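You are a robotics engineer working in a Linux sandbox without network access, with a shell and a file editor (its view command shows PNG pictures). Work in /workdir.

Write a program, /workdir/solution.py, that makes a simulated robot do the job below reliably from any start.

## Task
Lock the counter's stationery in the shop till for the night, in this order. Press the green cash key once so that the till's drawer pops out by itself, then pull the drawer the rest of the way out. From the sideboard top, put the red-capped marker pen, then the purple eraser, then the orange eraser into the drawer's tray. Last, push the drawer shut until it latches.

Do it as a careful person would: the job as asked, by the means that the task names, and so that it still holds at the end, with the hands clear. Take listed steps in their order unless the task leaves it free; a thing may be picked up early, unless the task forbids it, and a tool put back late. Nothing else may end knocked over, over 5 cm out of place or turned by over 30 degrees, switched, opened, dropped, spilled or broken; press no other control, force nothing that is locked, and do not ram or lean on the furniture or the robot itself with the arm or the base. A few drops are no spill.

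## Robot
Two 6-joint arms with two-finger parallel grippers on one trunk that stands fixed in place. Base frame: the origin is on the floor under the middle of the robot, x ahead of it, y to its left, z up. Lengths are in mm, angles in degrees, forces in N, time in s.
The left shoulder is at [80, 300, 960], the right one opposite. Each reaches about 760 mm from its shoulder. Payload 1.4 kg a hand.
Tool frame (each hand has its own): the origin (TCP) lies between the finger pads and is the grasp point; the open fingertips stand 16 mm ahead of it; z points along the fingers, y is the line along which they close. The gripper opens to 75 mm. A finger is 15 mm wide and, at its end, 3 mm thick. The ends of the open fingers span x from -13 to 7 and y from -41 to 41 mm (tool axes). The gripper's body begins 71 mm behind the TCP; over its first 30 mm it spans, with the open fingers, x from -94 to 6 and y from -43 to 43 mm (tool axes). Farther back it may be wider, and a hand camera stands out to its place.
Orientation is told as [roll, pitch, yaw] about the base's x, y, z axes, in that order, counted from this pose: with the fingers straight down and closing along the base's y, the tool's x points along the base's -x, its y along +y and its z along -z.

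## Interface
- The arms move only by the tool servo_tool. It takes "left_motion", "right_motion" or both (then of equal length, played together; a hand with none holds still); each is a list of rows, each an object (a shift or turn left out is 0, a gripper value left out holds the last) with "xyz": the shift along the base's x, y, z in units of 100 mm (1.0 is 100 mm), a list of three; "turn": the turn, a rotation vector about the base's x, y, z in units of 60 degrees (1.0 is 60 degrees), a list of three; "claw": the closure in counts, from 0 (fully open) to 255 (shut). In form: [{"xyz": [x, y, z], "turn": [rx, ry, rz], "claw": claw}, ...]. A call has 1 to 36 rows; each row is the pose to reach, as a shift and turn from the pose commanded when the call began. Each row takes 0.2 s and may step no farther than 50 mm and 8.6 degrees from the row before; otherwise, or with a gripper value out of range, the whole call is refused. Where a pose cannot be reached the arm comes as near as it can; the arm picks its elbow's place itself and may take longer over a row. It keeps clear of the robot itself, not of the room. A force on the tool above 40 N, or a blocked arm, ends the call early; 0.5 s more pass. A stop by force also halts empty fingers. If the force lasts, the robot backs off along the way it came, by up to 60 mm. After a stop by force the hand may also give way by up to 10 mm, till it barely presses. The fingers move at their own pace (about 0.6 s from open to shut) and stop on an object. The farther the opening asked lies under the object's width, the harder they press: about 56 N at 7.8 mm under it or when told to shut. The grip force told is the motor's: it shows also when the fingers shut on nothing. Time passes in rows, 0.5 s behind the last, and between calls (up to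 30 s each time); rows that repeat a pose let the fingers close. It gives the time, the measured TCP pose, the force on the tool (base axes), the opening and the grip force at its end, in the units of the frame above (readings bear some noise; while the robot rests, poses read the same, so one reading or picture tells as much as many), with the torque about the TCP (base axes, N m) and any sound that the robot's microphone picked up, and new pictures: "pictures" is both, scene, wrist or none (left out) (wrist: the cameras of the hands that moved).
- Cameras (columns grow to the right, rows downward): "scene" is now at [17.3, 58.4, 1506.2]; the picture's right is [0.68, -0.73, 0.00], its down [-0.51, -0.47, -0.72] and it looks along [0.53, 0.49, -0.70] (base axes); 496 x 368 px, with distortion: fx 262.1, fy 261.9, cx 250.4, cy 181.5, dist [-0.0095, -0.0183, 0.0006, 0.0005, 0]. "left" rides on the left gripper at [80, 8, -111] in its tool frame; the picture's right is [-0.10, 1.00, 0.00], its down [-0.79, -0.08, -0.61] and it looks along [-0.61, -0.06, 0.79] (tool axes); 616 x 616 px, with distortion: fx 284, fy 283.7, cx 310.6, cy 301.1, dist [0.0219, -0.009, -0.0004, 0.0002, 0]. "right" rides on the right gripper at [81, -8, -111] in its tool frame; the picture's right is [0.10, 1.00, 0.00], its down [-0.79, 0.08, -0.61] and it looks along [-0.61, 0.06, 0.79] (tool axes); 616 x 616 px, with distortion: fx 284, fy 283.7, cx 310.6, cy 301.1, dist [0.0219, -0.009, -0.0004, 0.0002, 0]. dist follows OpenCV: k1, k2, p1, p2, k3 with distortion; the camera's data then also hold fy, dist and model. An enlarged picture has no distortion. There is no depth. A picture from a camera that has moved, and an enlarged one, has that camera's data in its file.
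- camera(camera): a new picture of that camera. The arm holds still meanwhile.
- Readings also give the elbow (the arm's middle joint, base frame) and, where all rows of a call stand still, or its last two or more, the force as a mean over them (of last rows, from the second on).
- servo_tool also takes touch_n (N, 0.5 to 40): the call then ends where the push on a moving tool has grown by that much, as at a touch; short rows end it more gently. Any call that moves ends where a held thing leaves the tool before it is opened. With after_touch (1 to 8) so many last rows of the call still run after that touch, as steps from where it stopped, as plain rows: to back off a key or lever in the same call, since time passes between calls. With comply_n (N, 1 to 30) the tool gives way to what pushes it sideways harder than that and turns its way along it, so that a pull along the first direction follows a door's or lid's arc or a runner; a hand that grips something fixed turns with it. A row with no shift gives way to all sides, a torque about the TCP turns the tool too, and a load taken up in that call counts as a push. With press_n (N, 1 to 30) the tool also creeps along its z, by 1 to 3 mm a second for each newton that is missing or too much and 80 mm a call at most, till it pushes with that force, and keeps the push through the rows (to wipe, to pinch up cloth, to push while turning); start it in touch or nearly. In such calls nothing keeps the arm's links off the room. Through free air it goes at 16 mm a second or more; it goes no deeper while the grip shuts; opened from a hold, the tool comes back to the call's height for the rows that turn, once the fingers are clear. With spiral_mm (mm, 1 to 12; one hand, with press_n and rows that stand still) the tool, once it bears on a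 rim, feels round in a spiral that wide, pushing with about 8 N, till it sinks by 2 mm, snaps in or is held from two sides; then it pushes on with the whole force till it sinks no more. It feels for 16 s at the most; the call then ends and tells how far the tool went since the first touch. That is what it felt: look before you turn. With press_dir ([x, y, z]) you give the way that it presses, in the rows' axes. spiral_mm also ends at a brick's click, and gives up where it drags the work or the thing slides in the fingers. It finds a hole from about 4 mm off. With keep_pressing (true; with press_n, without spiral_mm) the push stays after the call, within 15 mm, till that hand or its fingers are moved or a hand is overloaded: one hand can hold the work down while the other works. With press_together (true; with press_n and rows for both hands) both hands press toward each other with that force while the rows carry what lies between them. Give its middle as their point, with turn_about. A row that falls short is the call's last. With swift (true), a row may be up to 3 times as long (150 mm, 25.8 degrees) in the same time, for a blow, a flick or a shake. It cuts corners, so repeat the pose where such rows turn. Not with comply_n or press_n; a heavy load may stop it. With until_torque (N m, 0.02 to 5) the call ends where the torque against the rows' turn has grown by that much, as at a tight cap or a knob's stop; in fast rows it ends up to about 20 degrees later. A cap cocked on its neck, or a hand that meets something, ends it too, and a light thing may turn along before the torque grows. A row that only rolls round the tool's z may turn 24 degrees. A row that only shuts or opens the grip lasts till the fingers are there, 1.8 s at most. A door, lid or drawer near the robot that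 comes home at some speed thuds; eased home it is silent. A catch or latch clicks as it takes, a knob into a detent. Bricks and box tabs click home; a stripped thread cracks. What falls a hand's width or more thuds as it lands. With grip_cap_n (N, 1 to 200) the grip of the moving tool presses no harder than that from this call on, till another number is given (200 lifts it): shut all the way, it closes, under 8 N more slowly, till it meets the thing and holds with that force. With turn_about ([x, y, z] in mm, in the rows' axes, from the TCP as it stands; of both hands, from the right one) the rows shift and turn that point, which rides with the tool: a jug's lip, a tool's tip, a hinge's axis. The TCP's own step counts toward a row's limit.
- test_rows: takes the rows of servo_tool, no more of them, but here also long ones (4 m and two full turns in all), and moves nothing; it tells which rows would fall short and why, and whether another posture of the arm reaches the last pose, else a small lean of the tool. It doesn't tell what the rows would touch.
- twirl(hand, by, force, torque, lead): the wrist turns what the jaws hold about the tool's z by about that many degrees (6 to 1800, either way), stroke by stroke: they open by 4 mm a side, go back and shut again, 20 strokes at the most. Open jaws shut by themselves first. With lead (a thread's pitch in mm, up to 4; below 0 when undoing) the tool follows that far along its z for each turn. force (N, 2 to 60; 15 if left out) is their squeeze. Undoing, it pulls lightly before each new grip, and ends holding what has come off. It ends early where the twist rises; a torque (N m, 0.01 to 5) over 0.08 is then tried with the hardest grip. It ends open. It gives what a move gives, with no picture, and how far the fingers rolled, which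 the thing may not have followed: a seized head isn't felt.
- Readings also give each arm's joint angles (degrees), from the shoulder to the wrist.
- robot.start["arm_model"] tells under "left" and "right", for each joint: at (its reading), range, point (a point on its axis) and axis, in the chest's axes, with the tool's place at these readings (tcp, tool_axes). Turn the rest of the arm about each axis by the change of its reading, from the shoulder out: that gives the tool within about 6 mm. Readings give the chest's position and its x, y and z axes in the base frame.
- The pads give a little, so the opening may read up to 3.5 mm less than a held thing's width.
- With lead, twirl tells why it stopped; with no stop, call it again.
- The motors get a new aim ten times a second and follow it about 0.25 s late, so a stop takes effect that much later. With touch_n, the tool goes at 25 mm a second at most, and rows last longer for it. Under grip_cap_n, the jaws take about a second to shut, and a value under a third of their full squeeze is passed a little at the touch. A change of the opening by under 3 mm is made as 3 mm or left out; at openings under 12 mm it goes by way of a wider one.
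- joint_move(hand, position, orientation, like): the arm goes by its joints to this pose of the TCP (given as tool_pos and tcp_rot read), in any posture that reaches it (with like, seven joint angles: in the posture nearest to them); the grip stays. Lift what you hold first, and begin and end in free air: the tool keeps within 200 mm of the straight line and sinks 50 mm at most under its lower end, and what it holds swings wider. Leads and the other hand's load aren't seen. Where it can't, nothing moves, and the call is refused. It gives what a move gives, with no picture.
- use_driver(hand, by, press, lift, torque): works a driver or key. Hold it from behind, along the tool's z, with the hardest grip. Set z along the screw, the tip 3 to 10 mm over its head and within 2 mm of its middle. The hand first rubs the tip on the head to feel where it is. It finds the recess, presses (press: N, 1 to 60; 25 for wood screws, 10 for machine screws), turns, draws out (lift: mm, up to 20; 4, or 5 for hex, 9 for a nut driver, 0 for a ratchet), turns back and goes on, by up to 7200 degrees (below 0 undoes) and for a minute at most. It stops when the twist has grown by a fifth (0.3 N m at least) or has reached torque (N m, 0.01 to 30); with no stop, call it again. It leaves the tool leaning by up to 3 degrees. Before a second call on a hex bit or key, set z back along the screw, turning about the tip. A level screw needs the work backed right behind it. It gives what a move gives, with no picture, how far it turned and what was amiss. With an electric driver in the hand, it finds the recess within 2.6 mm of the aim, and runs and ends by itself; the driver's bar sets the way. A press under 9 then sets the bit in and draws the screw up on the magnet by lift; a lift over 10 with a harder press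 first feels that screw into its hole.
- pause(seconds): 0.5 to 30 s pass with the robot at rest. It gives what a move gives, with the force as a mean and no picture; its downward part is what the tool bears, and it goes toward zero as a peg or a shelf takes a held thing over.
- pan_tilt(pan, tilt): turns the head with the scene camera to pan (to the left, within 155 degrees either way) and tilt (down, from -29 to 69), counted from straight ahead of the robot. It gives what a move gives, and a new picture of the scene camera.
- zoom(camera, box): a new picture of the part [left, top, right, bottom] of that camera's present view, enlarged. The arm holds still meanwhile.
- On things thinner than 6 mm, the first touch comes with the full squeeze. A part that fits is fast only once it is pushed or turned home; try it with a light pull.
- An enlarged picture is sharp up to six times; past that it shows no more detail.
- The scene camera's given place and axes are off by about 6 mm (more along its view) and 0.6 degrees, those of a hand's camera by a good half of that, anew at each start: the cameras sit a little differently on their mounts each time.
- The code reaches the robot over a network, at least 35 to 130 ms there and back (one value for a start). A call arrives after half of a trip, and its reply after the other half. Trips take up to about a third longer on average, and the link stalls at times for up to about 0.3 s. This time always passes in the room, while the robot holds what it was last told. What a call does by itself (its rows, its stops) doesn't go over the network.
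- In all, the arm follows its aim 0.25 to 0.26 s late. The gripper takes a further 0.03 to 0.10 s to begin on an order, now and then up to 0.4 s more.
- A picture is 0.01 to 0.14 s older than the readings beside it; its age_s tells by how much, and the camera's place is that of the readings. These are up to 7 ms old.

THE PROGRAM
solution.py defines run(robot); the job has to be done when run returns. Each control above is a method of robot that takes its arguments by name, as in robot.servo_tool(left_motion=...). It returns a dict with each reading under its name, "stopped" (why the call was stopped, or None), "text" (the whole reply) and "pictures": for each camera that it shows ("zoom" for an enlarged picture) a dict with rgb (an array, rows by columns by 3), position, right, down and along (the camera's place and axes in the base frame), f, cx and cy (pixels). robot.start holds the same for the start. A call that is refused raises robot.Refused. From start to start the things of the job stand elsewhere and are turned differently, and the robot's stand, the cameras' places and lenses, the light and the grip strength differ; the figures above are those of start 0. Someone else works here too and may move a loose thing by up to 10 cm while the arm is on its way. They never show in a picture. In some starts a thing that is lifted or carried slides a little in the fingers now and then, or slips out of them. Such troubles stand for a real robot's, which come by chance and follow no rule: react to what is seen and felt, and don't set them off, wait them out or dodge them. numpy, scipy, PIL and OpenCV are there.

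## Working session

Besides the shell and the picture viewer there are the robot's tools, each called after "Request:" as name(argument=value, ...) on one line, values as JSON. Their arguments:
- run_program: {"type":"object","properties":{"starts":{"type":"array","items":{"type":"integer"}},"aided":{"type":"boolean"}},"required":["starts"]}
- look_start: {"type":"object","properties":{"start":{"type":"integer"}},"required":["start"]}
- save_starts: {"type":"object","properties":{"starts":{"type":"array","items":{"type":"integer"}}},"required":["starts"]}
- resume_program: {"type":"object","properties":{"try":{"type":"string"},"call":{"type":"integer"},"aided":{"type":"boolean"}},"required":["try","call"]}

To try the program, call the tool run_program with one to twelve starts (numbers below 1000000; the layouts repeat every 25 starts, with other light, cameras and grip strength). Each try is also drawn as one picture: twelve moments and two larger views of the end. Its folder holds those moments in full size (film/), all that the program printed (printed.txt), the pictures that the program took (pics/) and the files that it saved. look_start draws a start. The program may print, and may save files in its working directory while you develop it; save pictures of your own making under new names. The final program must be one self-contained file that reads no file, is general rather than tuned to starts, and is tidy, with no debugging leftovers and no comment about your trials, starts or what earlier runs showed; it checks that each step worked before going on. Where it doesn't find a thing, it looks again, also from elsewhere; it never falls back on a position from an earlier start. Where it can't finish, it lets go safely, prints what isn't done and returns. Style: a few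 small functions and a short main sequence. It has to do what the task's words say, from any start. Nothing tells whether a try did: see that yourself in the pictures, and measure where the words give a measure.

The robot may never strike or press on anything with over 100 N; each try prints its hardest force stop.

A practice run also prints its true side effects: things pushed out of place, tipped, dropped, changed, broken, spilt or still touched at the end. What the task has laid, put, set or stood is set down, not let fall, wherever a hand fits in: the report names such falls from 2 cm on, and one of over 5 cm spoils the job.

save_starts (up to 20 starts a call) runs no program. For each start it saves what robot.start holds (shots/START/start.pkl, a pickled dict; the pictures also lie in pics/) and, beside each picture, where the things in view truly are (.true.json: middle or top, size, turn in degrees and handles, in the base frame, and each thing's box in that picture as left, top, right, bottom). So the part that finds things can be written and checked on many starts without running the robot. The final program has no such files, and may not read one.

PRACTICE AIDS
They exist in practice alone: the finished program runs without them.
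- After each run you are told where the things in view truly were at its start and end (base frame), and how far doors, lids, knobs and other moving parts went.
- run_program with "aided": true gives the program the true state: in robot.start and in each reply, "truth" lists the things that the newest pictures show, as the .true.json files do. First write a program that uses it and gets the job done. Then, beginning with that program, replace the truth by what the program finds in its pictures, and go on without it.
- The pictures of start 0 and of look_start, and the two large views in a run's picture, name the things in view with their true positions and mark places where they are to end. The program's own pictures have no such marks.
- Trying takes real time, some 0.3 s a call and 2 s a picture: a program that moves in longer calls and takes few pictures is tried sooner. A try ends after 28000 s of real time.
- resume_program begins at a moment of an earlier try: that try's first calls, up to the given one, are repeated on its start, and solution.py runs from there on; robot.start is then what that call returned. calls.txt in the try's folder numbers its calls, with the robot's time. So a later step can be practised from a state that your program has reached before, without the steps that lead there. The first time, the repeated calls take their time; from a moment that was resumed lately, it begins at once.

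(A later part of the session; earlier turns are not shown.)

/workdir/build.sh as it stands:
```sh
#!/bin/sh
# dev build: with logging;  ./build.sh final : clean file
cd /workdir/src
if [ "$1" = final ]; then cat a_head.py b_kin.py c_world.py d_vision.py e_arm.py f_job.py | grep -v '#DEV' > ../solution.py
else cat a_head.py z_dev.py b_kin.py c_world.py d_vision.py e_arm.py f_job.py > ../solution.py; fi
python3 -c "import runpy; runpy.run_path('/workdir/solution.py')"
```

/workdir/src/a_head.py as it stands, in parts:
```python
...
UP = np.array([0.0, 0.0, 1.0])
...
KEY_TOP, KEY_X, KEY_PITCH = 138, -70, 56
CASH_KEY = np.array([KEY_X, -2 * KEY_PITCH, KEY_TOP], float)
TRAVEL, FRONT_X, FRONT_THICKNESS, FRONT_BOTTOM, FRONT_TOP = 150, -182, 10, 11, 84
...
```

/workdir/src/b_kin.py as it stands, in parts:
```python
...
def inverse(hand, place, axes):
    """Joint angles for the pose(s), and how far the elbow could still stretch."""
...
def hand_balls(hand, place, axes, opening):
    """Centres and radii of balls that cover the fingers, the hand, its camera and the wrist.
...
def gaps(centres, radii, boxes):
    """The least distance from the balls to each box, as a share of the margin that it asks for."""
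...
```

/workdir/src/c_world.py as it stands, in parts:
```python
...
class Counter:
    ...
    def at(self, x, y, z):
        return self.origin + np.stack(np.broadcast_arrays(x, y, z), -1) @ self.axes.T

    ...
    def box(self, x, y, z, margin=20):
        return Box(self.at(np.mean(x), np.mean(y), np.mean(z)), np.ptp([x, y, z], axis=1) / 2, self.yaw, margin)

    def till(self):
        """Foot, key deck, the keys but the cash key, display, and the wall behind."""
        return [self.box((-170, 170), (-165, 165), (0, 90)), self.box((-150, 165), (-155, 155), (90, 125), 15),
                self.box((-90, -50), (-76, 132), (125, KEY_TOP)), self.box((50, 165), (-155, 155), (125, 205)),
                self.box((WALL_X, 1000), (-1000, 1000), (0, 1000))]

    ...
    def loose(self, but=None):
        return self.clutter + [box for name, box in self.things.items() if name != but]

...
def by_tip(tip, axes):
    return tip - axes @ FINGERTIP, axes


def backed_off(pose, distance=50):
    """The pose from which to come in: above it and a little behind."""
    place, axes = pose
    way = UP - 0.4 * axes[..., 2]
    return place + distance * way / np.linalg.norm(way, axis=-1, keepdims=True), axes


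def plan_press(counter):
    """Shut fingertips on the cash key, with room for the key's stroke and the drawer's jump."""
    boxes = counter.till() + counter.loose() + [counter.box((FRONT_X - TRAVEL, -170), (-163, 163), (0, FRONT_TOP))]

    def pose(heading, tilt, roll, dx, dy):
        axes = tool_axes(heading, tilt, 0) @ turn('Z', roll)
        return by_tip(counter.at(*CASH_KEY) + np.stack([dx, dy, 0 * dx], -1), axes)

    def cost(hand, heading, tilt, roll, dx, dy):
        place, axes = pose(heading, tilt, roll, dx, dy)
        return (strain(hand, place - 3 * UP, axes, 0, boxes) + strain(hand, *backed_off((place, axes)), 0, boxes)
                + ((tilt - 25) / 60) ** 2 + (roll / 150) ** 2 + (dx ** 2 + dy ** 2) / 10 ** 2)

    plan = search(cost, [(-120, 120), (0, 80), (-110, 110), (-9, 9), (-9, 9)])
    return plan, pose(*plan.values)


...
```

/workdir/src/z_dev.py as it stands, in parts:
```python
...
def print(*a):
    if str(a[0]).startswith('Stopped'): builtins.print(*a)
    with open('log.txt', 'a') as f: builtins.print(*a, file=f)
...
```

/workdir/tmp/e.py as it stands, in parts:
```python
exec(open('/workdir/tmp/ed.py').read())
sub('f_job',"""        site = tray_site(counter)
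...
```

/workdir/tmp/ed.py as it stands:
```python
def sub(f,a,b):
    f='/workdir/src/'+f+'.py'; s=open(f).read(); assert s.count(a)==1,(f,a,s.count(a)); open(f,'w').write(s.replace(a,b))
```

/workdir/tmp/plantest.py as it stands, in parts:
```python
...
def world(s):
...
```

```bash
cd /workdir && ls runs | tail -12 && cat tmp/show.sh && grep -n "" runs/014_start322/log.txt | sed -n 1,90p | cut -c1-220
```

```text
013_start314
013_start315
013_start316
013_start317
014_start318
014_start319
014_start321
014_start322
014_start323
014_start345
014_start349
014_start350
#!/bin/sh
# show.sh dir pattern before after
grep -m${5:-1} "$2" -B$3 -A$4 $1/log.txt | sed 's/\(left\|right\) joints allow.*//; s/np.float64//g; s/array//g; s/  */ /g' | cut -c1-170
1:      .1s l at [392.7 300.3 939.9] err [-3.   0.2 -7.1] 0.9 F [-1.7, -0.6, -2.1] w 75.0   left joints allow a turn about the tool's z of: [120.0, -120.0]
2:      .2s r at [ 396.8 -300.3  939. ] err [ 0.1 -0.4 -5.4] 0.8 F [2.3, 0.5, -1.3] w 75.0   right joints allow a turn about the tool's z of: [120.0, -120.0]
3:      .3s l at [394.5 300.7 985.4] err [-1.3  0.5 -1.6] 0.6 F [-0.2, 0.5, -1.4] w 75.0   left joints allow a turn about the tool's z of: [120.0, -120.0]
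4:   travel (0, 0) 0.0
5:      .7s l at [-144.8  563.3 1039.9] err [ 0.   1.2 -3.6] 0.6 F [6.0, -5.5, -6.1] w 75.0   left joints allow a turn about the tool's z of: [120.0, -120.0]
6:      .8s r at [ 394.8 -301.   977.7] err [-1.9 -1.  -6.7] 0.9 F [2.3, -0.7, -0.7] w 75.0   right joints allow a turn about the tool's z of: [120.0, -120.0]
7:   travel (0, 0) 0.0
8:      .12s r at [-147.4 -562.8 1042.4] err [-2.6 -0.7 -1.1] 0.5 F [3.6, 3.3, -4.8] w 75.0   right joints allow a turn about the tool's z of: [120.0, -120.0]
9:TILL [778.3 261.4 800. ] 44.92680126026132 2.906679465060506
10:SURVEY drawer 0.0
11:   seen marker pen [-83.  372.8   9. ] 98 0.93 base [456.2 466.7 809. ]
12:   seen purple eraser [-176.   291.9    6. ] 116 0.95 base [447.5 343.8 806. ]
13:   seen orange eraser [-147.5  201.1    6. ] 40 0.89 base [531.9 299.6 806. ]
14:PRESS Plan(cost=np.float64(8.569429165017107), hand='left', values=array([ -1.6,  74.4, -37.8,  -9. ,  -1.6]))
15:   travel (0, 8) 0.0
16:      .21s l at [ 374.6  752.4 1055.8] err [-0.2 -4.2  3.7] 0.6 F [-7.0, -9.0, -6.0] w 0.0   left joints allow a turn about the tool's z of: [140.0, -90.0]
17:      .25s l at [ 742.7  136.3 1091.8] err [-4.6  0.7  3.3] 0.4 F [-14.8, 3.2, -3.3] w 0.0   left joints allow a turn about the tool's z of: [160.0, -70.0]
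18:      .26s l at [ 751.8  132.7 1033.2] err [-4.2 -0.8  9.1] 0.5 F [-8.0, 2.9, -0.9] w 0.0   left joints allow a turn about the tool's z of: [160.0, -70.0]
19:      .27s l at [ 751.9  132.9 1033.2] err [-4.1 -0.6  9.1] 0.5 F [-4.8, 1.1, 0.2] w 0.0   left joints allow a turn about the tool's z of: [160.0, -70.0]
20:   close_in 85 (array([10. , -1.9, -5. ]), np.float64(-2.7), np.float64(0.81))
21:      .28s l at [778.2 129.2 980. ] err [-1.8 -2.1  3.6] 0.2 F [-7.4, 1.5, -0.1] w 0.0   left joints allow a turn about the tool's z of: [30.0, -70.0]
22:   close_in 40 (array([13.8, -2.6, -6.3]), np.float64(-2.0), np.float64(0.68))
23:PRESS Plan(cost=np.float64(38.490267289897226), hand='left', values=array([-20.3,  70.8,  90.5,  -9. ,  -9. ]))
24:   travel (4, 4) 0.0
25:      .33s l at [ 770.2  135.6 1056.6] err [0.2 1.1 8. ] 0.7 F [-16.8, 5.1, -2.3] w 0.0   left joints allow a turn about the tool's z of: [20.0, -30.0]
26:      .34s l at [ 773.3  134.1 1029.6] err [0.8 0.3 5.7] 0.6 F [5.3, -1.6, 1.3] w 0.0   left joints allow a turn about the tool's z of: [20.0, -30.0]
27:      .35s l at [ 773.2  134.7 1023.7] err [0.7 0.9 6.1] 0.7 F [-6.2, 2.1, 0.3] w 0.0   left joints allow a turn about the tool's z of: [20.0, -30.0]
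28:   close_in 85 (array([-4.3, -4.7, -8. ]), np.float64(-0.7), np.float64(0.69))
29:      .36s l at [781.9 126.3 976.4] err [0.3 2.2 3.2] 0.6 F [-14.9, 5.3, 0.3] w 0.0   left joints allow a turn about the tool's z of: [20.0, -30.0]
30:   close_in 40 (array([-3.1, -8.1, -6.5]), np.float64(0.1), np.float64(0.63))
31:      .37s l at [793.2 119.  961.8] err [ 1.5  1.7 13.4] 0.5 F [-9.1, 3.5, 1.5] w 0.0   left joints allow a turn about the tool's z of: [20.0, -20.0]
32:      .38s l at [792.9 117.5 953.7] err [1.  1.6 9.4] 0.4 F [-1.1, 0.0, 1.1] w 0.0   left joints allow a turn about the tool's z of: [20.0, -20.0]
33:      .39s l at [793.1 117.3 950.4] err [ 0.9  1.9 10.2] 0.4 F [-2.1, 0.3, 1.3] w 0.0   left joints allow a turn about the tool's z of: [20.0, -20.0]
34:      .40s l at [792.7 116.4 946. ] err [0.1 1.4 9.9] 0.5 F [-2.9, 1.3, 1.7] w 0.0   left joints allow a turn about the tool's z of: [20.0, -20.0]
35:      .40s l at [793.3 115.8 941.6] err [0.2 0.6 9.6] 0.4 F [2.0, -0.4, 0.8] w 0.0   left joints allow a turn about the tool's z of: [20.0, -20.0]
36:      .41s l at [794.1 116.  942. ] err [ 0.5  0.3 14. ] 1.0 F [3.3, -0.7, 2.1] w 0.0   left joints allow a turn about the tool's z of: [20.0, -20.0]
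37:      .42s l at [793.9 115.3 940.2] err [ 0.3 -0.4 16.2] 1.4 F [-5.7, 2.0, 2.2] w 0.0   left joints allow a turn about the tool's z of: [20.0, -30.0]
38:      .43s l at [794.9 115.2 939.9] err [ 1.3 -0.5 19.9] 1.8 F [-1.7, 1.5, 2.4] w 0.0   left joints allow a turn about the tool's z of: [20.0, -30.0]
39:      .44s l at [795.3 114.9 938.6] err [ 1.7 -0.8 22.6] 2.1 F [-4.2, 1.9, 3.0] w 0.0   left joints allow a turn about the tool's z of: [20.0, -30.0]
40:      .44s l at [796.1 114.8 939.3] err [ 2.5 -0.9 27.3] 2.7 F [-0.1, 0.8, 3.6] w 0.0   left joints allow a turn about the tool's z of: [20.0, -30.0]
41:      .45s l at [797.3 114.6 939.7] err [ 3.7 -1.1 31.7] 3.1 F [-5.7, 2.7, 2.9] w 0.0   left joints allow a turn about the tool's z of: [20.0, -30.0]
42:      .46s l at [798.  115.  940.6] err [ 4.4 -0.7 36.6] 3.6 F [-0.2, 0.5, 5.1] w 0.0   left joints allow a turn about the tool's z of: [20.0, -30.0]
43:      .47s l at [798.7 115.8 940.9] err [ 5.1  0.1 40.9] 4.1 F [3.6, -0.5, 3.8] w 0.0   left joints allow a turn about the tool's z of: [20.0, -30.0]
44:      .48s l at [799.2 114.2 941.4] err [ 5.6 -1.5 45.4] 4.9 F [-1.8, 1.4, 5.7] w 0.0   left joints allow a turn about the tool's z of: [20.0, -30.0]
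45:      .48s l at [799.6 113.9 942.2] err [ 6.  -1.8 50.2] 5.8 F [-3.7, 1.0, 6.5] w 0.0   left joints allow a turn about the tool's z of: [20.0, -40.0]
46:   pressed 5.4356197164863715 False
47:      .49s l at [800.8 114.8 942.5] err [ 7.2 -0.9 55.5] 6.4 F [-14.8, 3.4, 6.6] w 0.0   left joints allow a turn about the tool's z of: [20.0, -40.0]
48:      .50s l at [789.5 124.9 962.3] err [ 0.6 -2.8 -9.4] 0.9 F [-3.2, 1.8, -1.8] w 0.0   left joints allow a turn about the tool's z of: [20.0, -20.0]
49:      .51s l at [ 779.   128.6 1002. ] err [ 2.  -3.5 -7.6] 0.7 F [7.3, -1.0, -0.7] w 0.0   left joints allow a turn about the tool's z of: [20.0, -30.0]
50:   travel (4, 4) 0.0
51:      .56s l at [ 455.7  745.2 1033.4] err [ 2.1 -1.3 -8.2] 0.9 F [8.2, 9.1, 3.6] w 0.0   left joints allow a turn about the tool's z of: [60.0, -170.0]
52:      .61s l at [-100.   639.6 1054.2] err [-1.4  2.  -3.3] 0.5 F [-2.0, 3.0, 0.7] w 0.0   left joints allow a turn about the tool's z of: [110.0, -130.0]
53:      .62s l at [-143.2  563.1 1048.4] err [1.6 1.  4.9] 1.2 F [0.9, -3.4, -1.1] w 0.0   left joints allow a turn about the tool's z of: [120.0, -120.0]
54:SURVEY drawer 0.0
55:   seen marker pen [-83.1 372.9   9. ] 98 0.94 base [466.8 456.1 809. ]
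56:   seen purple eraser [-176.   291.9    6. ] 116 0.95 base [458.3 333.1 806. ]
57:   seen orange eraser [-147.6  201.3    6. ] 41 0.89 base [542.3 289.  806. ]
58:PRESS Plan(cost=np.float64(31.987711477088997), hand='left', values=array([ -0.7,  76.4, -44. ,  -9. ,   0.1]))
59:   travel (0, 4) 0.0
60:      .68s l at [ 367.   770.1 1036.8] err [ 0.  -1.   5.3] 0.2 F [-1.5, -0.7, 0.3] w 0.0   left joints allow a turn about the tool's z of: [140.0, -90.0]
61:      .72s l at [ 761.4  127.2 1071.3] err [ 1.5  1.6 -1.2] 0.6 F [-11.0, 2.7, -2.1] w 0.0   left joints allow a turn about the tool's z of: [30.0, -70.0]
62:      .74s l at [ 767.1  124.9 1031.9] err [1.2 0.9 8.6] 0.7 F [-14.7, 2.9, -2.1] w 0.0   left joints allow a turn about the tool's z of: [40.0, -70.0]
63:      .74s l at [ 766.7  125.1 1028.2] err [ 0.8  1.1 11.4] 0.7 F [1.4, -1.2, 1.9] w 0.0   left joints allow a turn about the tool's z of: [50.0, -70.0]
64:   close_in 85 (array([-0.2, 10.1, -3.9]), np.float64(-2.2), np.float64(0.86))
65:      .75s l at [778.7 133.8 987.2] err [-2.1 -0.2 10.2] 0.5 F [3.2, -1.5, 1.1] w 0.0   left joints allow a turn about the tool's z of: [160.0, -70.0]
66:   close_in 40 (array([ 2.1,  9.2, -4.2]), np.float64(-1.1), np.float64(0.74))
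67:      .77s l at [790.3 132.1 956.7] err [-2.3 -1.6  6.3] 0.1 F [-11.3, 2.5, 0.7] w 0.0   left joints allow a turn about the tool's z of: [30.0, -70.0]
68:      .78s l at [791.5 133.4 947. ] err [-2.  -1.1  0.8] 0.7 F [-7.1, 0.9, 0.8] w 0.0   left joints allow a turn about the tool's z of: [30.0, -70.0]
69:      .78s l at [793.4 133.2 946.9] err [-0.7 -1.4  5. ] 0.2 F [-1.9, -0.1, -0.4] w 0.0   left joints allow a turn about the tool's z of: [20.0, -70.0]
70:      .79s l at [793.5 133.9 946.6] err [-0.6 -0.7  8.7] 0.5 F [1.8, -1.1, 1.8] w 0.0   left joints allow a turn about the tool's z of: [30.0, -70.0]
71:      .80s l at [793.6 134.  946.6] err [-0.5 -0.6 12.7] 0.7 F [1.1, -0.4, 1.8] w 0.0   left joints allow a turn about the tool's z of: [40.0, -70.0]
72:      .81s l at [793.8 133.8 943.5] err [-0.3 -0.8 13.6] 0.7 F [0.0, 0.6, 1.2] w 0.0   left joints allow a turn about the tool's z of: [40.0, -70.0]
73:      .81s l at [795.8 132.9 938.8] err [ 0.1 -1.1 12.9] 0.9 F [-4.7, 1.7, 1.3] w 0.0  click left joints allow a turn about the tool's z of: [30.0, -70.0]
74:   pressed -0.20853657361760725 True
75:      .82s l at [796.4 132.3 937.5] err [ 0.7 -1.7 16.6] 1.2 F [-15.8, 2.8, 2.0] w 0.0   left joints allow a turn about the tool's z of: [30.0, -70.0]
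76:      .83s l at [784.5 126.  958.4] err [  0.2   2.2 -13. ] 0.9 F [13.0, -2.9, -1.5] w 0.0   left joints allow a turn about the tool's z of: [40.0, -70.0]
77:      .84s l at [ 772.2  124.6 1000.1] err [ 1.3  0.6 -9. ] 1.0 F [-1.8, 0.6, -2.4] w 0.0   left joints allow a turn about the tool's z of: [40.0, -70.0]
78:   travel (4, 4) 0.0
79:      .89s l at [ 437.6  746.  1039.8] err [ 0.6 -1.  -5.1] 0.8 F [5.5, 5.3, 2.3] w 0.0   left joints allow a turn about the tool's z of: [140.0, -90.0]
80:      .93s l at [-120.3  604.  1056. ] err [ 0.2  2.5 -5.4] 0.5 F [-2.2, 3.1, 2.0] w 0.0   left joints allow a turn about the tool's z of: [120.0, -120.0]
81:      .94s l at [-145.3  562.6 1044.3] err [-0.5  0.5  0.8] 0.8 F [2.5, -1.9, -0.3] w 0.0   left joints allow a turn about the tool's z of: [120.0, -120.0]
82:SURVEY drawer 103.0
83:   seen marker pen [-83.2 372.9   9. ] 98 0.93 base [468.8 465.1 809. ]
84:   seen purple eraser [-176.   291.9    6. ] 116 0.95 base [460.3 342.2 806. ]
85:   seen orange eraser [-147.5  201.2    6. ] 40 0.89 base [544.6 298.2 806. ]
86:PULL Plan(cost=np.float64(0.30622804398714776), hand='left', values=array([32.5, -0.9, 29.2,  0.3]))
87:   travel (0, 0) 0.0
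88:      .100s l at [442.8 558.4 999.2] err [-3.1 -2.   3. ] 0.4 F [-9.1, -6.4, -4.7] w 60.5   left joints allow a turn about the tool's z of: [100.0, -130.0]
89:      .103s l at [557.1 100.7 966.1] err [0.2 2.8 8. ] 0.7 F [3.5, -1.7, 2.3] w 60.5   left joints allow a turn about the tool's z of: [90.0, -140.0]
90:      .105s l at [567.7  90.8 893.8] err [2.1 1.4 7.9] 0.8 F [0.6, 0.3, 2.3] w 60.5   left joints allow a turn about the tool's z of: [90.0, -140.0]
```

```bash
cd /workdir && cat tmp/plantest.py | head -50; cat tmp/layouts.py | head -30; ls runs/014_start322 runs/014_start322/pics | head -60
```

```text
import sys,time; sys.path.insert(0,'/workdir/tmp')
exec(''.join(open(f'/workdir/src/{n}.py').read() for n in('a_head','b_kin','c_world')))
from layouts import layout
np.set_printoptions(suppress=True,precision=0,linewidth=200)
def world(s):
    o,A,th=layout(s); c=Counter(o,np.degrees(np.arctan2(A[1,0],A[0,0])))
    c.clutter=[c.box((16,184),(268,520),(0,77)),c.box((80,120),(320,460),(0,102)),c.box((-20,24),(379,407),(0,48)),c.box((-132,-108),(348,372),(0,2),4)]
    k=1
    for t in th:
        if t['name']=='eraser': T=list(THINGS)[k]; k+=1
        else: T='marker pen'
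        c.things[T]=Box(np.array(t['centre']),np.array(THINGS[T].size)/2,t['yaw'],10)
    return c
if __name__=='__main__':
  q=np.array([20,30,70,40,25,60.]); print(inverse('left',*forward('left',q)))
  for s in map(int,sys.argv[2:]) if sys.argv[2:] else range(25):
    c=world(s); t0=time.time()
    if sys.argv[1]=='till':
        a,pa=plan_press(c); c.drawer=102; b,_=plan_pull(c,40); c.drawer=150; d,_=plan_push(c)
        print(s,*[f'| {p.hand[0]} {p.cost:.1f} {p.values}' for p in(a,b,d)],inverse(a.hand,*pa)[1].round(),f'{time.time()-t0:.1f}s')
    else:
        c.drawer=150
        for T in THINGS:
            if T not in c.things: continue
            t0=time.time(); p=plan_carry(c,T,tray_site(c),[]); g=grasp_on(c.things[T],*p.values[:5]); v=p.values.copy(); v[3]*=10
            print(s,T[:3],p.hand[0],f'{p.cost:.1f} take {taking_cost(p.hand,c.things[T],g,c.everything(T)):.1f} w{g.width:.0f} skew {wrap(v[0]-c.things[T].yaw,90):.0f}',v,f'{time.time()-t0:.1f}s')
            c.stowed.add(T); c.things[T]=Box(c.at(*p.values[5:7],TRAY_FLOOR+THINGS[T].size[2]/2),np.array(THINGS[T].size)/2,p.values[7]+90*(g.width>50),10)
import json, glob, numpy as np
def layout(s):
    T=[]
    for f in glob.glob(f'/workdir/shots/{s}/pics/*.true.json'): T+=json.load(open(f))['things']
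    k=[t for t in T if t['name']=='cash till key'][0]; d=[t for t in T if t['name']=='till drawer'][0]
    u=-np.array(d['axis']); u/=np.linalg.norm(u); v=np.array([-u[1],u[0],0])
    o=np.array(k['centre'])+70*u+112*v; o[2]=800
    things={tuple(t['centre']):t for t in T if t['name'] in('eraser','marker pen')}
    return o,np.c_[u,v,[0,0,1]],list(things.values())
if __name__=='__main__':
    for s in range(25):
        o,A,th=layout(s); out=[]
        for t in th:
            c=np.array(t['centre']); l=A.T@(c-o); d=c[:2]-[60,300]
            rel=(t['yaw']-np.degrees(np.arctan2(d[1],d[0]))+90)%180-90
            out.append(f"{t['name'][0]} u{l[0]:.0f} v{l[1]:.0f} r{np.hypot(*d):.0f} a{rel:.0f}")
        k=o+A@[-70,-112,0]
        print(s,'key L%.0f R%.0f |'%(np.hypot(*(k[:2]-[60,300])),np.hypot(*(k[:2]-[60,-300]))),' | '.join(out))
runs/014_start322:
calls.txt
film
film.png
log.txt
pics
printed.txt
solution.py

runs/014_start322/pics:
000_left.json
000_left.png
000_right.json
000_right.png
000_scene.json
000_scene.png
009_scene.json
009_scene.png
010_scene.json
010_scene.png
011_zoom.json
011_zoom.png
012_zoom.json
012_zoom.png
013_zoom.json
013_zoom.png
020_left.json
020_left.png
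022_left.json
022_left.png
027_left.json
027_left.png
029_left.json
029_left.png
056_zoom.json
056_zoom.png
057_zoom.json
057_zoom.png
064_left.json
064_left.png
066_left.json
066_left.png
083_zoom.json
083_zoom.png
084_zoom.json
084_zoom.png
114_zoom.json
114_zoom.png
115_zoom.json
115_zoom.png
119_left.json
119_left.png
121_left.json
121_left.png
124_zoom.json
124_zoom.png
126_zoom.json
126_zoom.png
130_left.json
130_left.png
```

```bash
cd /workdir && python3 tmp/layouts.py | cut -c1-30 | column -c 160; cat > tmp/p22.py <<'E'
import sys; sys.argv=['x']; 
exec(open('/workdir/tmp/plantest.py').read().split("if __name__")[0])
np.set_printoptions(suppress=True,precision=1,linewidth=200)
c=world(22); print(c.origin,c.yaw,c.at(*CASH_KEY))
o=c.origin.copy()
for dx in (-10,-5,0,5,10,15,20):
    c.origin=o+[dx,0,0]
    p,pose=plan_press(c)
    boxes = c.till() + c.loose() + [c.box((FRONT_X - TRAVEL, -170), (-163, 163), (0, FRONT_TOP))]
    out=[]
    for ps in ((pose[0]-3*UP,pose[1]),backed_off(pose)):
        j,s=inverse(p.hand,*ps); ce,r=hand_balls(p.hand,*ps,0)
        out.append((round(float(s),1),j.round(),gaps(ce,r,boxes).round(1)))
    print(dx,round(p.cost,1),p.values,*out[0]); print('     ',*out[1])
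E
python3 tmp/p22.py
```

```text
[778.3 254.7 800. ] 45.0 [808. 126. 938.]
-10 4.9 [  0.9  71.9 -45.8  -9.   -2.7] 7.2 [-15.  67.  42.   0. -15. -51.] [ 1.7  0.2  0.4  4.9 12.4 14.1 17.2 17.3 77.4 27.9 23.6 20.5  0.8]
      11.1 [-15.  59.  45.   5. -15. -51.] [ 3.9  3.6  2.3  5.9 13.  15.1 17.8 18.6 85.2 31.2 27.5 25.   3.3]
-5 6.1 [ -1.3  72.8 -42.8  -9.   -2.5] 4.0 [-14.  68.  39.   1. -12. -47.] [ 1.4  0.2  0.3  4.8 12.3 13.9 17.1 17.1 76.7 27.5 23.4 20.2  0.6]
      8.5 [-14.  60.  43.   5. -12. -47.] [ 3.6  3.6  2.3  5.9 12.8 15.3 17.9 18.3 84.3 30.8 27.2 24.7  3.1]
0 11.7 [ -2.7  74.4 -37.7  -9.   -2.4] 1.6 [-14.  70.  36.  -0. -11. -41.] [ 1.   0.2  0.2  4.8 12.3 13.7 16.9 17.  76.2 27.3 23.1 19.9  0.2]
      6.9 [-14.  62.  41.   3. -11. -41.] [ 3.1  3.5  2.3  6.  12.9 15.2 18.  18.2 83.6 30.5 26.8 24.1  2.7]
5 20.4 [ -1.4  74.8 -39.2  -9.   -1.3] -1.6 [-14.  71.  34.   0. -12. -42.] [ 1.   0.1  0.2  4.9 12.4 13.7 17.  17.  76.3 27.3 23.1 19.8  0.2]
      4.0 [-14.  63.  39.   4. -12. -43.] [ 3.1  3.4  2.3  6.  13.  15.2 18.  18.2 83.6 30.5 26.8 24.1  2.7]
10 29.3 [ -1.   76.  -42.8  -9.   -0.3] -2.4 [-14.  72.  34.  -2. -12. -46.] [ 1.1 -0.1  0.2  4.9 12.4 13.5 16.7 16.8 75.1 26.8 22.6 19.2  0.2]
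      4.1 [-14.  64.  39.   2. -13. -46.] [ 3.2  3.2  2.2  5.9 12.9 14.9 17.8 17.9 82.3 29.9 26.2 23.5  2.7]
15 42.1 [-17.8  72.8  97.7  -9.   -9. ] -1.0 [-17.  75.  34.  -2.   1.  98.] [ 0.9 -0.6  0.2  5.  12.5 13.5 16.4 17.5 75.7 27.1 22.  18.1  1. ]
      8.0 [-17.  65.  42.  -0.   1.  98.] [ 3.5  2.5  2.2  5.7 12.9 14.1 16.8 18.3 81.4 29.6 25.1 22.   3.5]
20 47.6 [  1.6  78.6 -50.1  -9.    2.6] -4.2 [-14.  74.  34.  -6. -15. -53.] [ 1.3 -0.6  0.2  5.  12.5 13.1 16.5 16.5 73.2 26.  21.6 17.9  0.2]
      4.1 [-14.  66.  39.  -3. -15. -53.] [ 3.3  2.7  2.2  5.8 13.1 14.5 17.5 17.6 80.  28.9 25.  22.1  2.7]bash: column: command not found
```

```bash
cd /workdir && python3 - <<'E'
exec(open('/workdir/tmp/ed.py').read())
sub('c_world',"""        return by_tip(counter.at(*CASH_KEY) + np.stack([dx, dy, 0 * dx], -1), axes)""","""        return by_tip(counter.at(CASH_KEY[0] + dx, CASH_KEY[1] + dy, KEY_TOP), axes)""")
sub('c_world',"(-110, 110), (-9, 9), (-9, 9)])","(-110, 110), (-13, 13), (-13, 13)])")
E
python3 tmp/p22.py; python3 tmp/plantest.py till | cut -c1-60
```

```text
[778.3 254.7 800. ] 45.0 [808. 126. 938.]
-10 4.8 [  1.5  71.7 -46.9  -9.7   6.2] 8.9 [-15.  66.  43.   0. -15. -52.] [ 1.9  0.2  0.5  5.  12.5 14.1 17.1 17.3 77.4 27.9 23.7 20.6  0.9]
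      12.5 [-15.  58.  46.   5. -16. -52.] [ 4.   3.6  2.3  6.  13.1 15.  17.8 18.6 85.3 31.3 27.6 25.1  3.4]
-5 5.7 [  0.1  71.9 -46.  -10.7   8.9] 7.6 [-14.  66.  42.   0. -14. -51.] [ 1.8  0.2  0.4  4.9 12.4 14.  17.1 17.1 76.9 27.6 23.5 20.4  0.8]
      11.4 [-15.  59.  45.   5. -14. -51.] [ 4.   3.6  2.3  6.  13.  15.  17.7 18.4 84.7 31.  27.4 24.9  3.3]
0 6.8 [ -0.4  72.2 -45.  -11.7  10.5] 5.2 [-14.  68.  40.   1. -13. -49.] [ 1.7  0.2  0.5  5.  12.5 13.9 17.1 17.1 76.8 27.6 23.5 20.3  0.7]
      9.3 [-14.  60.  43.   5. -13. -49.] [ 3.9  3.6  2.2  6.  13.  15.1 17.7 18.3 84.5 30.9 27.3 24.8  3.3]
5 8.2 [ -2.1  73.1 -41.9 -12.5  12.8] 4.1 [-13.  68.  39.   0. -11. -45.] [ 1.5  0.2  0.4  5.  12.5 13.7 16.9 16.9 76.  27.2 23.2 20.   0.5]
      8.8 [-14.  60.  43.   4. -11. -45.] [ 3.6  3.6  2.2  6.  13.  15.2 17.8 18.1 83.7 30.5 27.  24.5  3. ]
10 14.0 [ -5.5  74.4 -37.7 -12.9  12.9] 1.5 [-13.  70.  36.  -0.  -7. -40.] [ 1.   0.2  0.3  4.9 12.4 13.3 16.5 16.6 74.8 26.7 22.7 19.6  0.2]
      7.1 [-13.  62.  42.   3.  -7. -40.] [ 3.1  3.5  2.2  6.  12.9 14.8 17.6 17.8 82.2 29.9 26.5 23.4  2.7]
15 23.1 [ -3.6  75.  -39.9 -12.9  12.8] -1.2 [-13.  72.  34.  -0.  -9. -42.] [ 1.2  0.1  0.4  5.  12.5 13.4 16.6 16.7 75.1 26.8 22.7 19.4  0.2]
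      4.7 [-13.  63.  39.   3.  -9. -42.] [ 3.2  3.4  2.2  6.1 13.  14.8 17.6 17.9 82.4 29.9 26.4 23.8  2.7]
20 34.8 [-14.4  72.1 103.  -13.   13. ] 3.5 [-17.  73.  38.  -3.  -2. 102.] [ 0.8 -0.5  0.1  5.5 13.  13.4 16.4 17.4 75.2 27.  21.9 17.9  0.7]
      12.4 [-17.  63.  46.  -1.  -2. 102.] [ 3.3  2.5  2.2  6.2 13.4 14.2 16.8 18.3 81.2 29.5 25.  21.9  3.2]
(array([20., 30., 70., 40., 25., 60.]), np.float64(52.909424
0 | l 0.7 [ 5. 46. -0. -0. -0.] | l 0.0 [ 0. -1. 10.  0.] | 
1 | l 1.2 [-3. 60. 37. -0. -0.] | l 0.0 [ 6. -1. 13.  0.] | 
2 | r 0.7 [ 1. 44.  0. -0. -0.] | r 0.0 [-0.  0. 10.  0.] | 
3 | l 1.2 [-3. 60. 37. -0. -0.] | l 0.0 [ 6. -1. 13.  0.] | 
4 | r 0.7 [11. 46. -0. -0. -0.] | r 0.0 [-1.  0. 12. -0.] | 
5 | r 0.9 [ 6. 54.  0. -0. -0.] | r 0.1 [-4.  1. 18. -1.] | 
6 | l 1.4 [ 11.  61. -54.  -1.  -1.] | l 0.0 [13. -1. 17.  0
7 | r 0.5 [ 7. 36. -0. -0. -0.] | r 0.0 [-0.  0. 10. -0.] | 
8 | r 0.6 [-13.  38.   0.  -0.   0.] | r 0.0 [-0. -0. 10.  0
9 | r 0.7 [ 1. 44.  0. -0. -0.] | r 0.0 [-0.  0. 10.  0.] | 
10 | l 0.8 [-4. 47.  0. -0. -1.] | l 0.0 [-0. -0. 10.  0.] |
11 | l 1.4 [ 11.  61. -54.  -1.  -1.] | l 0.0 [13. -1. 17.  
12 | r 0.9 [ 6. 54.  0. -0. -0.] | r 0.1 [-4.  1. 18. -1.] |
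13 | r 0.5 [-3. 35.  0. -0. -0.] | r 0.0 [ 0.  1. 10.  0.] |
14 | r 0.9 [ 6. 54.  0. -0. -0.] | r 0.1 [-4.  1. 18. -1.] |
15 | l 1.2 [-3. 60. 37. -0. -0.] | l 0.0 [ 6. -1. 13.  0.] |
16 | r 0.5 [ 7. 36. -0. -0. -0.] | r 0.0 [-0.  0. 10. -0.] |
17 | r 0.7 [ 1. 44.  0. -0. -0.] | r 0.0 [-0.  0. 10.  0.] |
18 | r 0.8 [20. 51. -0. -0. -0.] | l 0.0 [ 4. -1. 15.  0.] |
19 | l 0.7 [ 5. 46. -0. -0. -0.] | l 0.0 [ 0. -1. 10.  0.] |
20 | l 0.7 [ 5. 46. -0. -0. -0.] | l 0.0 [ 0. -1. 10.  0.] |
21 | r 0.7 [11. 46. -0. -0. -0.] | r 0.0 [-1.  0. 12. -0.] |
22 | l 6.8 [ -0.  72. -45. -12.  11.] | l 0.3 [30. -0. 28.  
23 | r 0.5 [-3. 35.  0. -0. -0.] | r 0.0 [ 0.  1. 10.  0.] |
24 | l 0.7 [ 5. 46. -0. -0. -0.] | l 0.0 [ 0. -1. 10.  0.] |
```

```bash
cd /workdir && cat tmp/ed.py tmp/summ.py; ./build.sh final; awk 'length>120 {print FILENAME": "FNR": "length}' src/[a-f]*.py; python3 -m pyflakes solution.py 2>&1 | head; python3 --version
```

```text
def sub(f,a,b):
    f='/workdir/src/'+f+'.py'; s=open(f).read(); assert s.count(a)==1,(f,a,s.count(a)); open(f,'w').write(s.replace(a,b))
import sys,re,glob
def nums(s): return [float(x) for x in re.findall(r'-?\d+\.?\d*(?:e-?\d+)?',s.replace('float64',''))]
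for d in sys.argv[1:]:
    L=open(d+'/log.txt').read().split('\n'); out=[d.split('/')[-1]]; cur=None; pend=None; t=0
    for l in L:
        s=l.strip()
        if l.startswith('      .'):
            t=s.split('s')[0][1:]
            s=re.sub(r"(left|right) joints allow.*","",s)
            m=re.search(r' w [\d.]+ (.*)',s); x=m.group(1).strip() if m else ''
            if x and x!='click': out[-1]+=f' <<{t}s {x[:60]}>>'
        elif s.startswith('PRESS'): v=nums(s); out.append(f' key c{v[0]:.1f}') if not out[-1].startswith(' key') else out.__setitem__(-1,out[-1]+f' | c{v[0]:.1f}')
        elif s.startswith(('PULL','PUSH')): out[-1]+=f' {s[:4]}' if s.startswith('PULL') else '\n PUSH'
        elif s.startswith('pressed'): out[-1]+=f' pr{nums(s)[0]:.0f}{s[-5:].strip()[0]}'
        elif s.startswith('pushed'): out[-1]+=f' {nums(s)[0]:.0f}{s[-5:].strip()[0]}'
        elif s.startswith('gripped'): out[-1]+=f' w{nums(s)[0]:.0f}'
        elif s.startswith('SURVEY'): out[-1]+=f' D{nums(s)[0]:.0f}'
        elif s.startswith('CARRY'):
            v=nums(s); name=' '.join(s.split()[1:3]); pend=(name,v[6],v[7]); h=re.search("hand='(.)",s).group(1)
            out.append(f' {name.split()[0][:3]} {h} c{v[0]:.1f} h{v[1]:.0f}>{v[8]:.0f} t{v[2]:.0f}>{v[9]:.0f}')
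        elif s.startswith('detour'): out[-1]+=f' det{nums(s)[0]:.1f}'
        elif s.startswith('LOOK'): out[-1]+=' LOOK'
        elif s.startswith('close_in'):
            v=nums(s)
            if 'None' in s: out[-1]+=f' NONE{v[0]:.0f}'
            elif v[0]==40: out[-1]+=f' e({v[1]:.0f},{v[2]:.0f},{v[3]:.0f})s{v[5]:.1f}'
        elif s.startswith('touched'): v=nums(s); out[-1]+=f' t{v[0]:.0f} w{v[4]:.0f}'
        elif s.startswith('laid'): out[-1]+=f' L{nums(s)[0]:.0f}'
        elif s.startswith('travel'):
            v=nums(s)
            if v[-1]>0.1: out[-1]+=f' tr!{v[-1]}'
        elif s.startswith('seen') and pend and pend[0] in s:
            v=nums(s); out[-1]+=f' d({v[0]-pend[1]:.0f},{v[1]-pend[2]:.0f})z{v[2]:.0f} s{v[4]:.1f}'; pend=None
        elif s.startswith('Stopped'): out.append(s)
    print(out[0]+f' {t}s'+'\n'.join(out[1:]))
src/a_head.py: 65: 124
src/b_kin.py: 48: 121
src/b_kin.py: 71: 122
src/c_world.py: 100: 121
src/c_world.py: 117: 128
src/c_world.py: 184: 123
src/d_vision.py: 13: 128
src/d_vision.py: 40: 122
src/d_vision.py: 84: 130
src/d_vision.py: 104: 124
src/d_vision.py: 154: 121
src/d_vision.py: 181: 122
src/e_arm.py: 58: 124
src/e_arm.py: 111: 124
src/f_job.py: 26: 123
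src/f_job.py: 33: 131
src/f_job.py: 74: 152
src/f_job.py: 108: 126
python3.13: No module named pyflakes
Python 3.13.15
```

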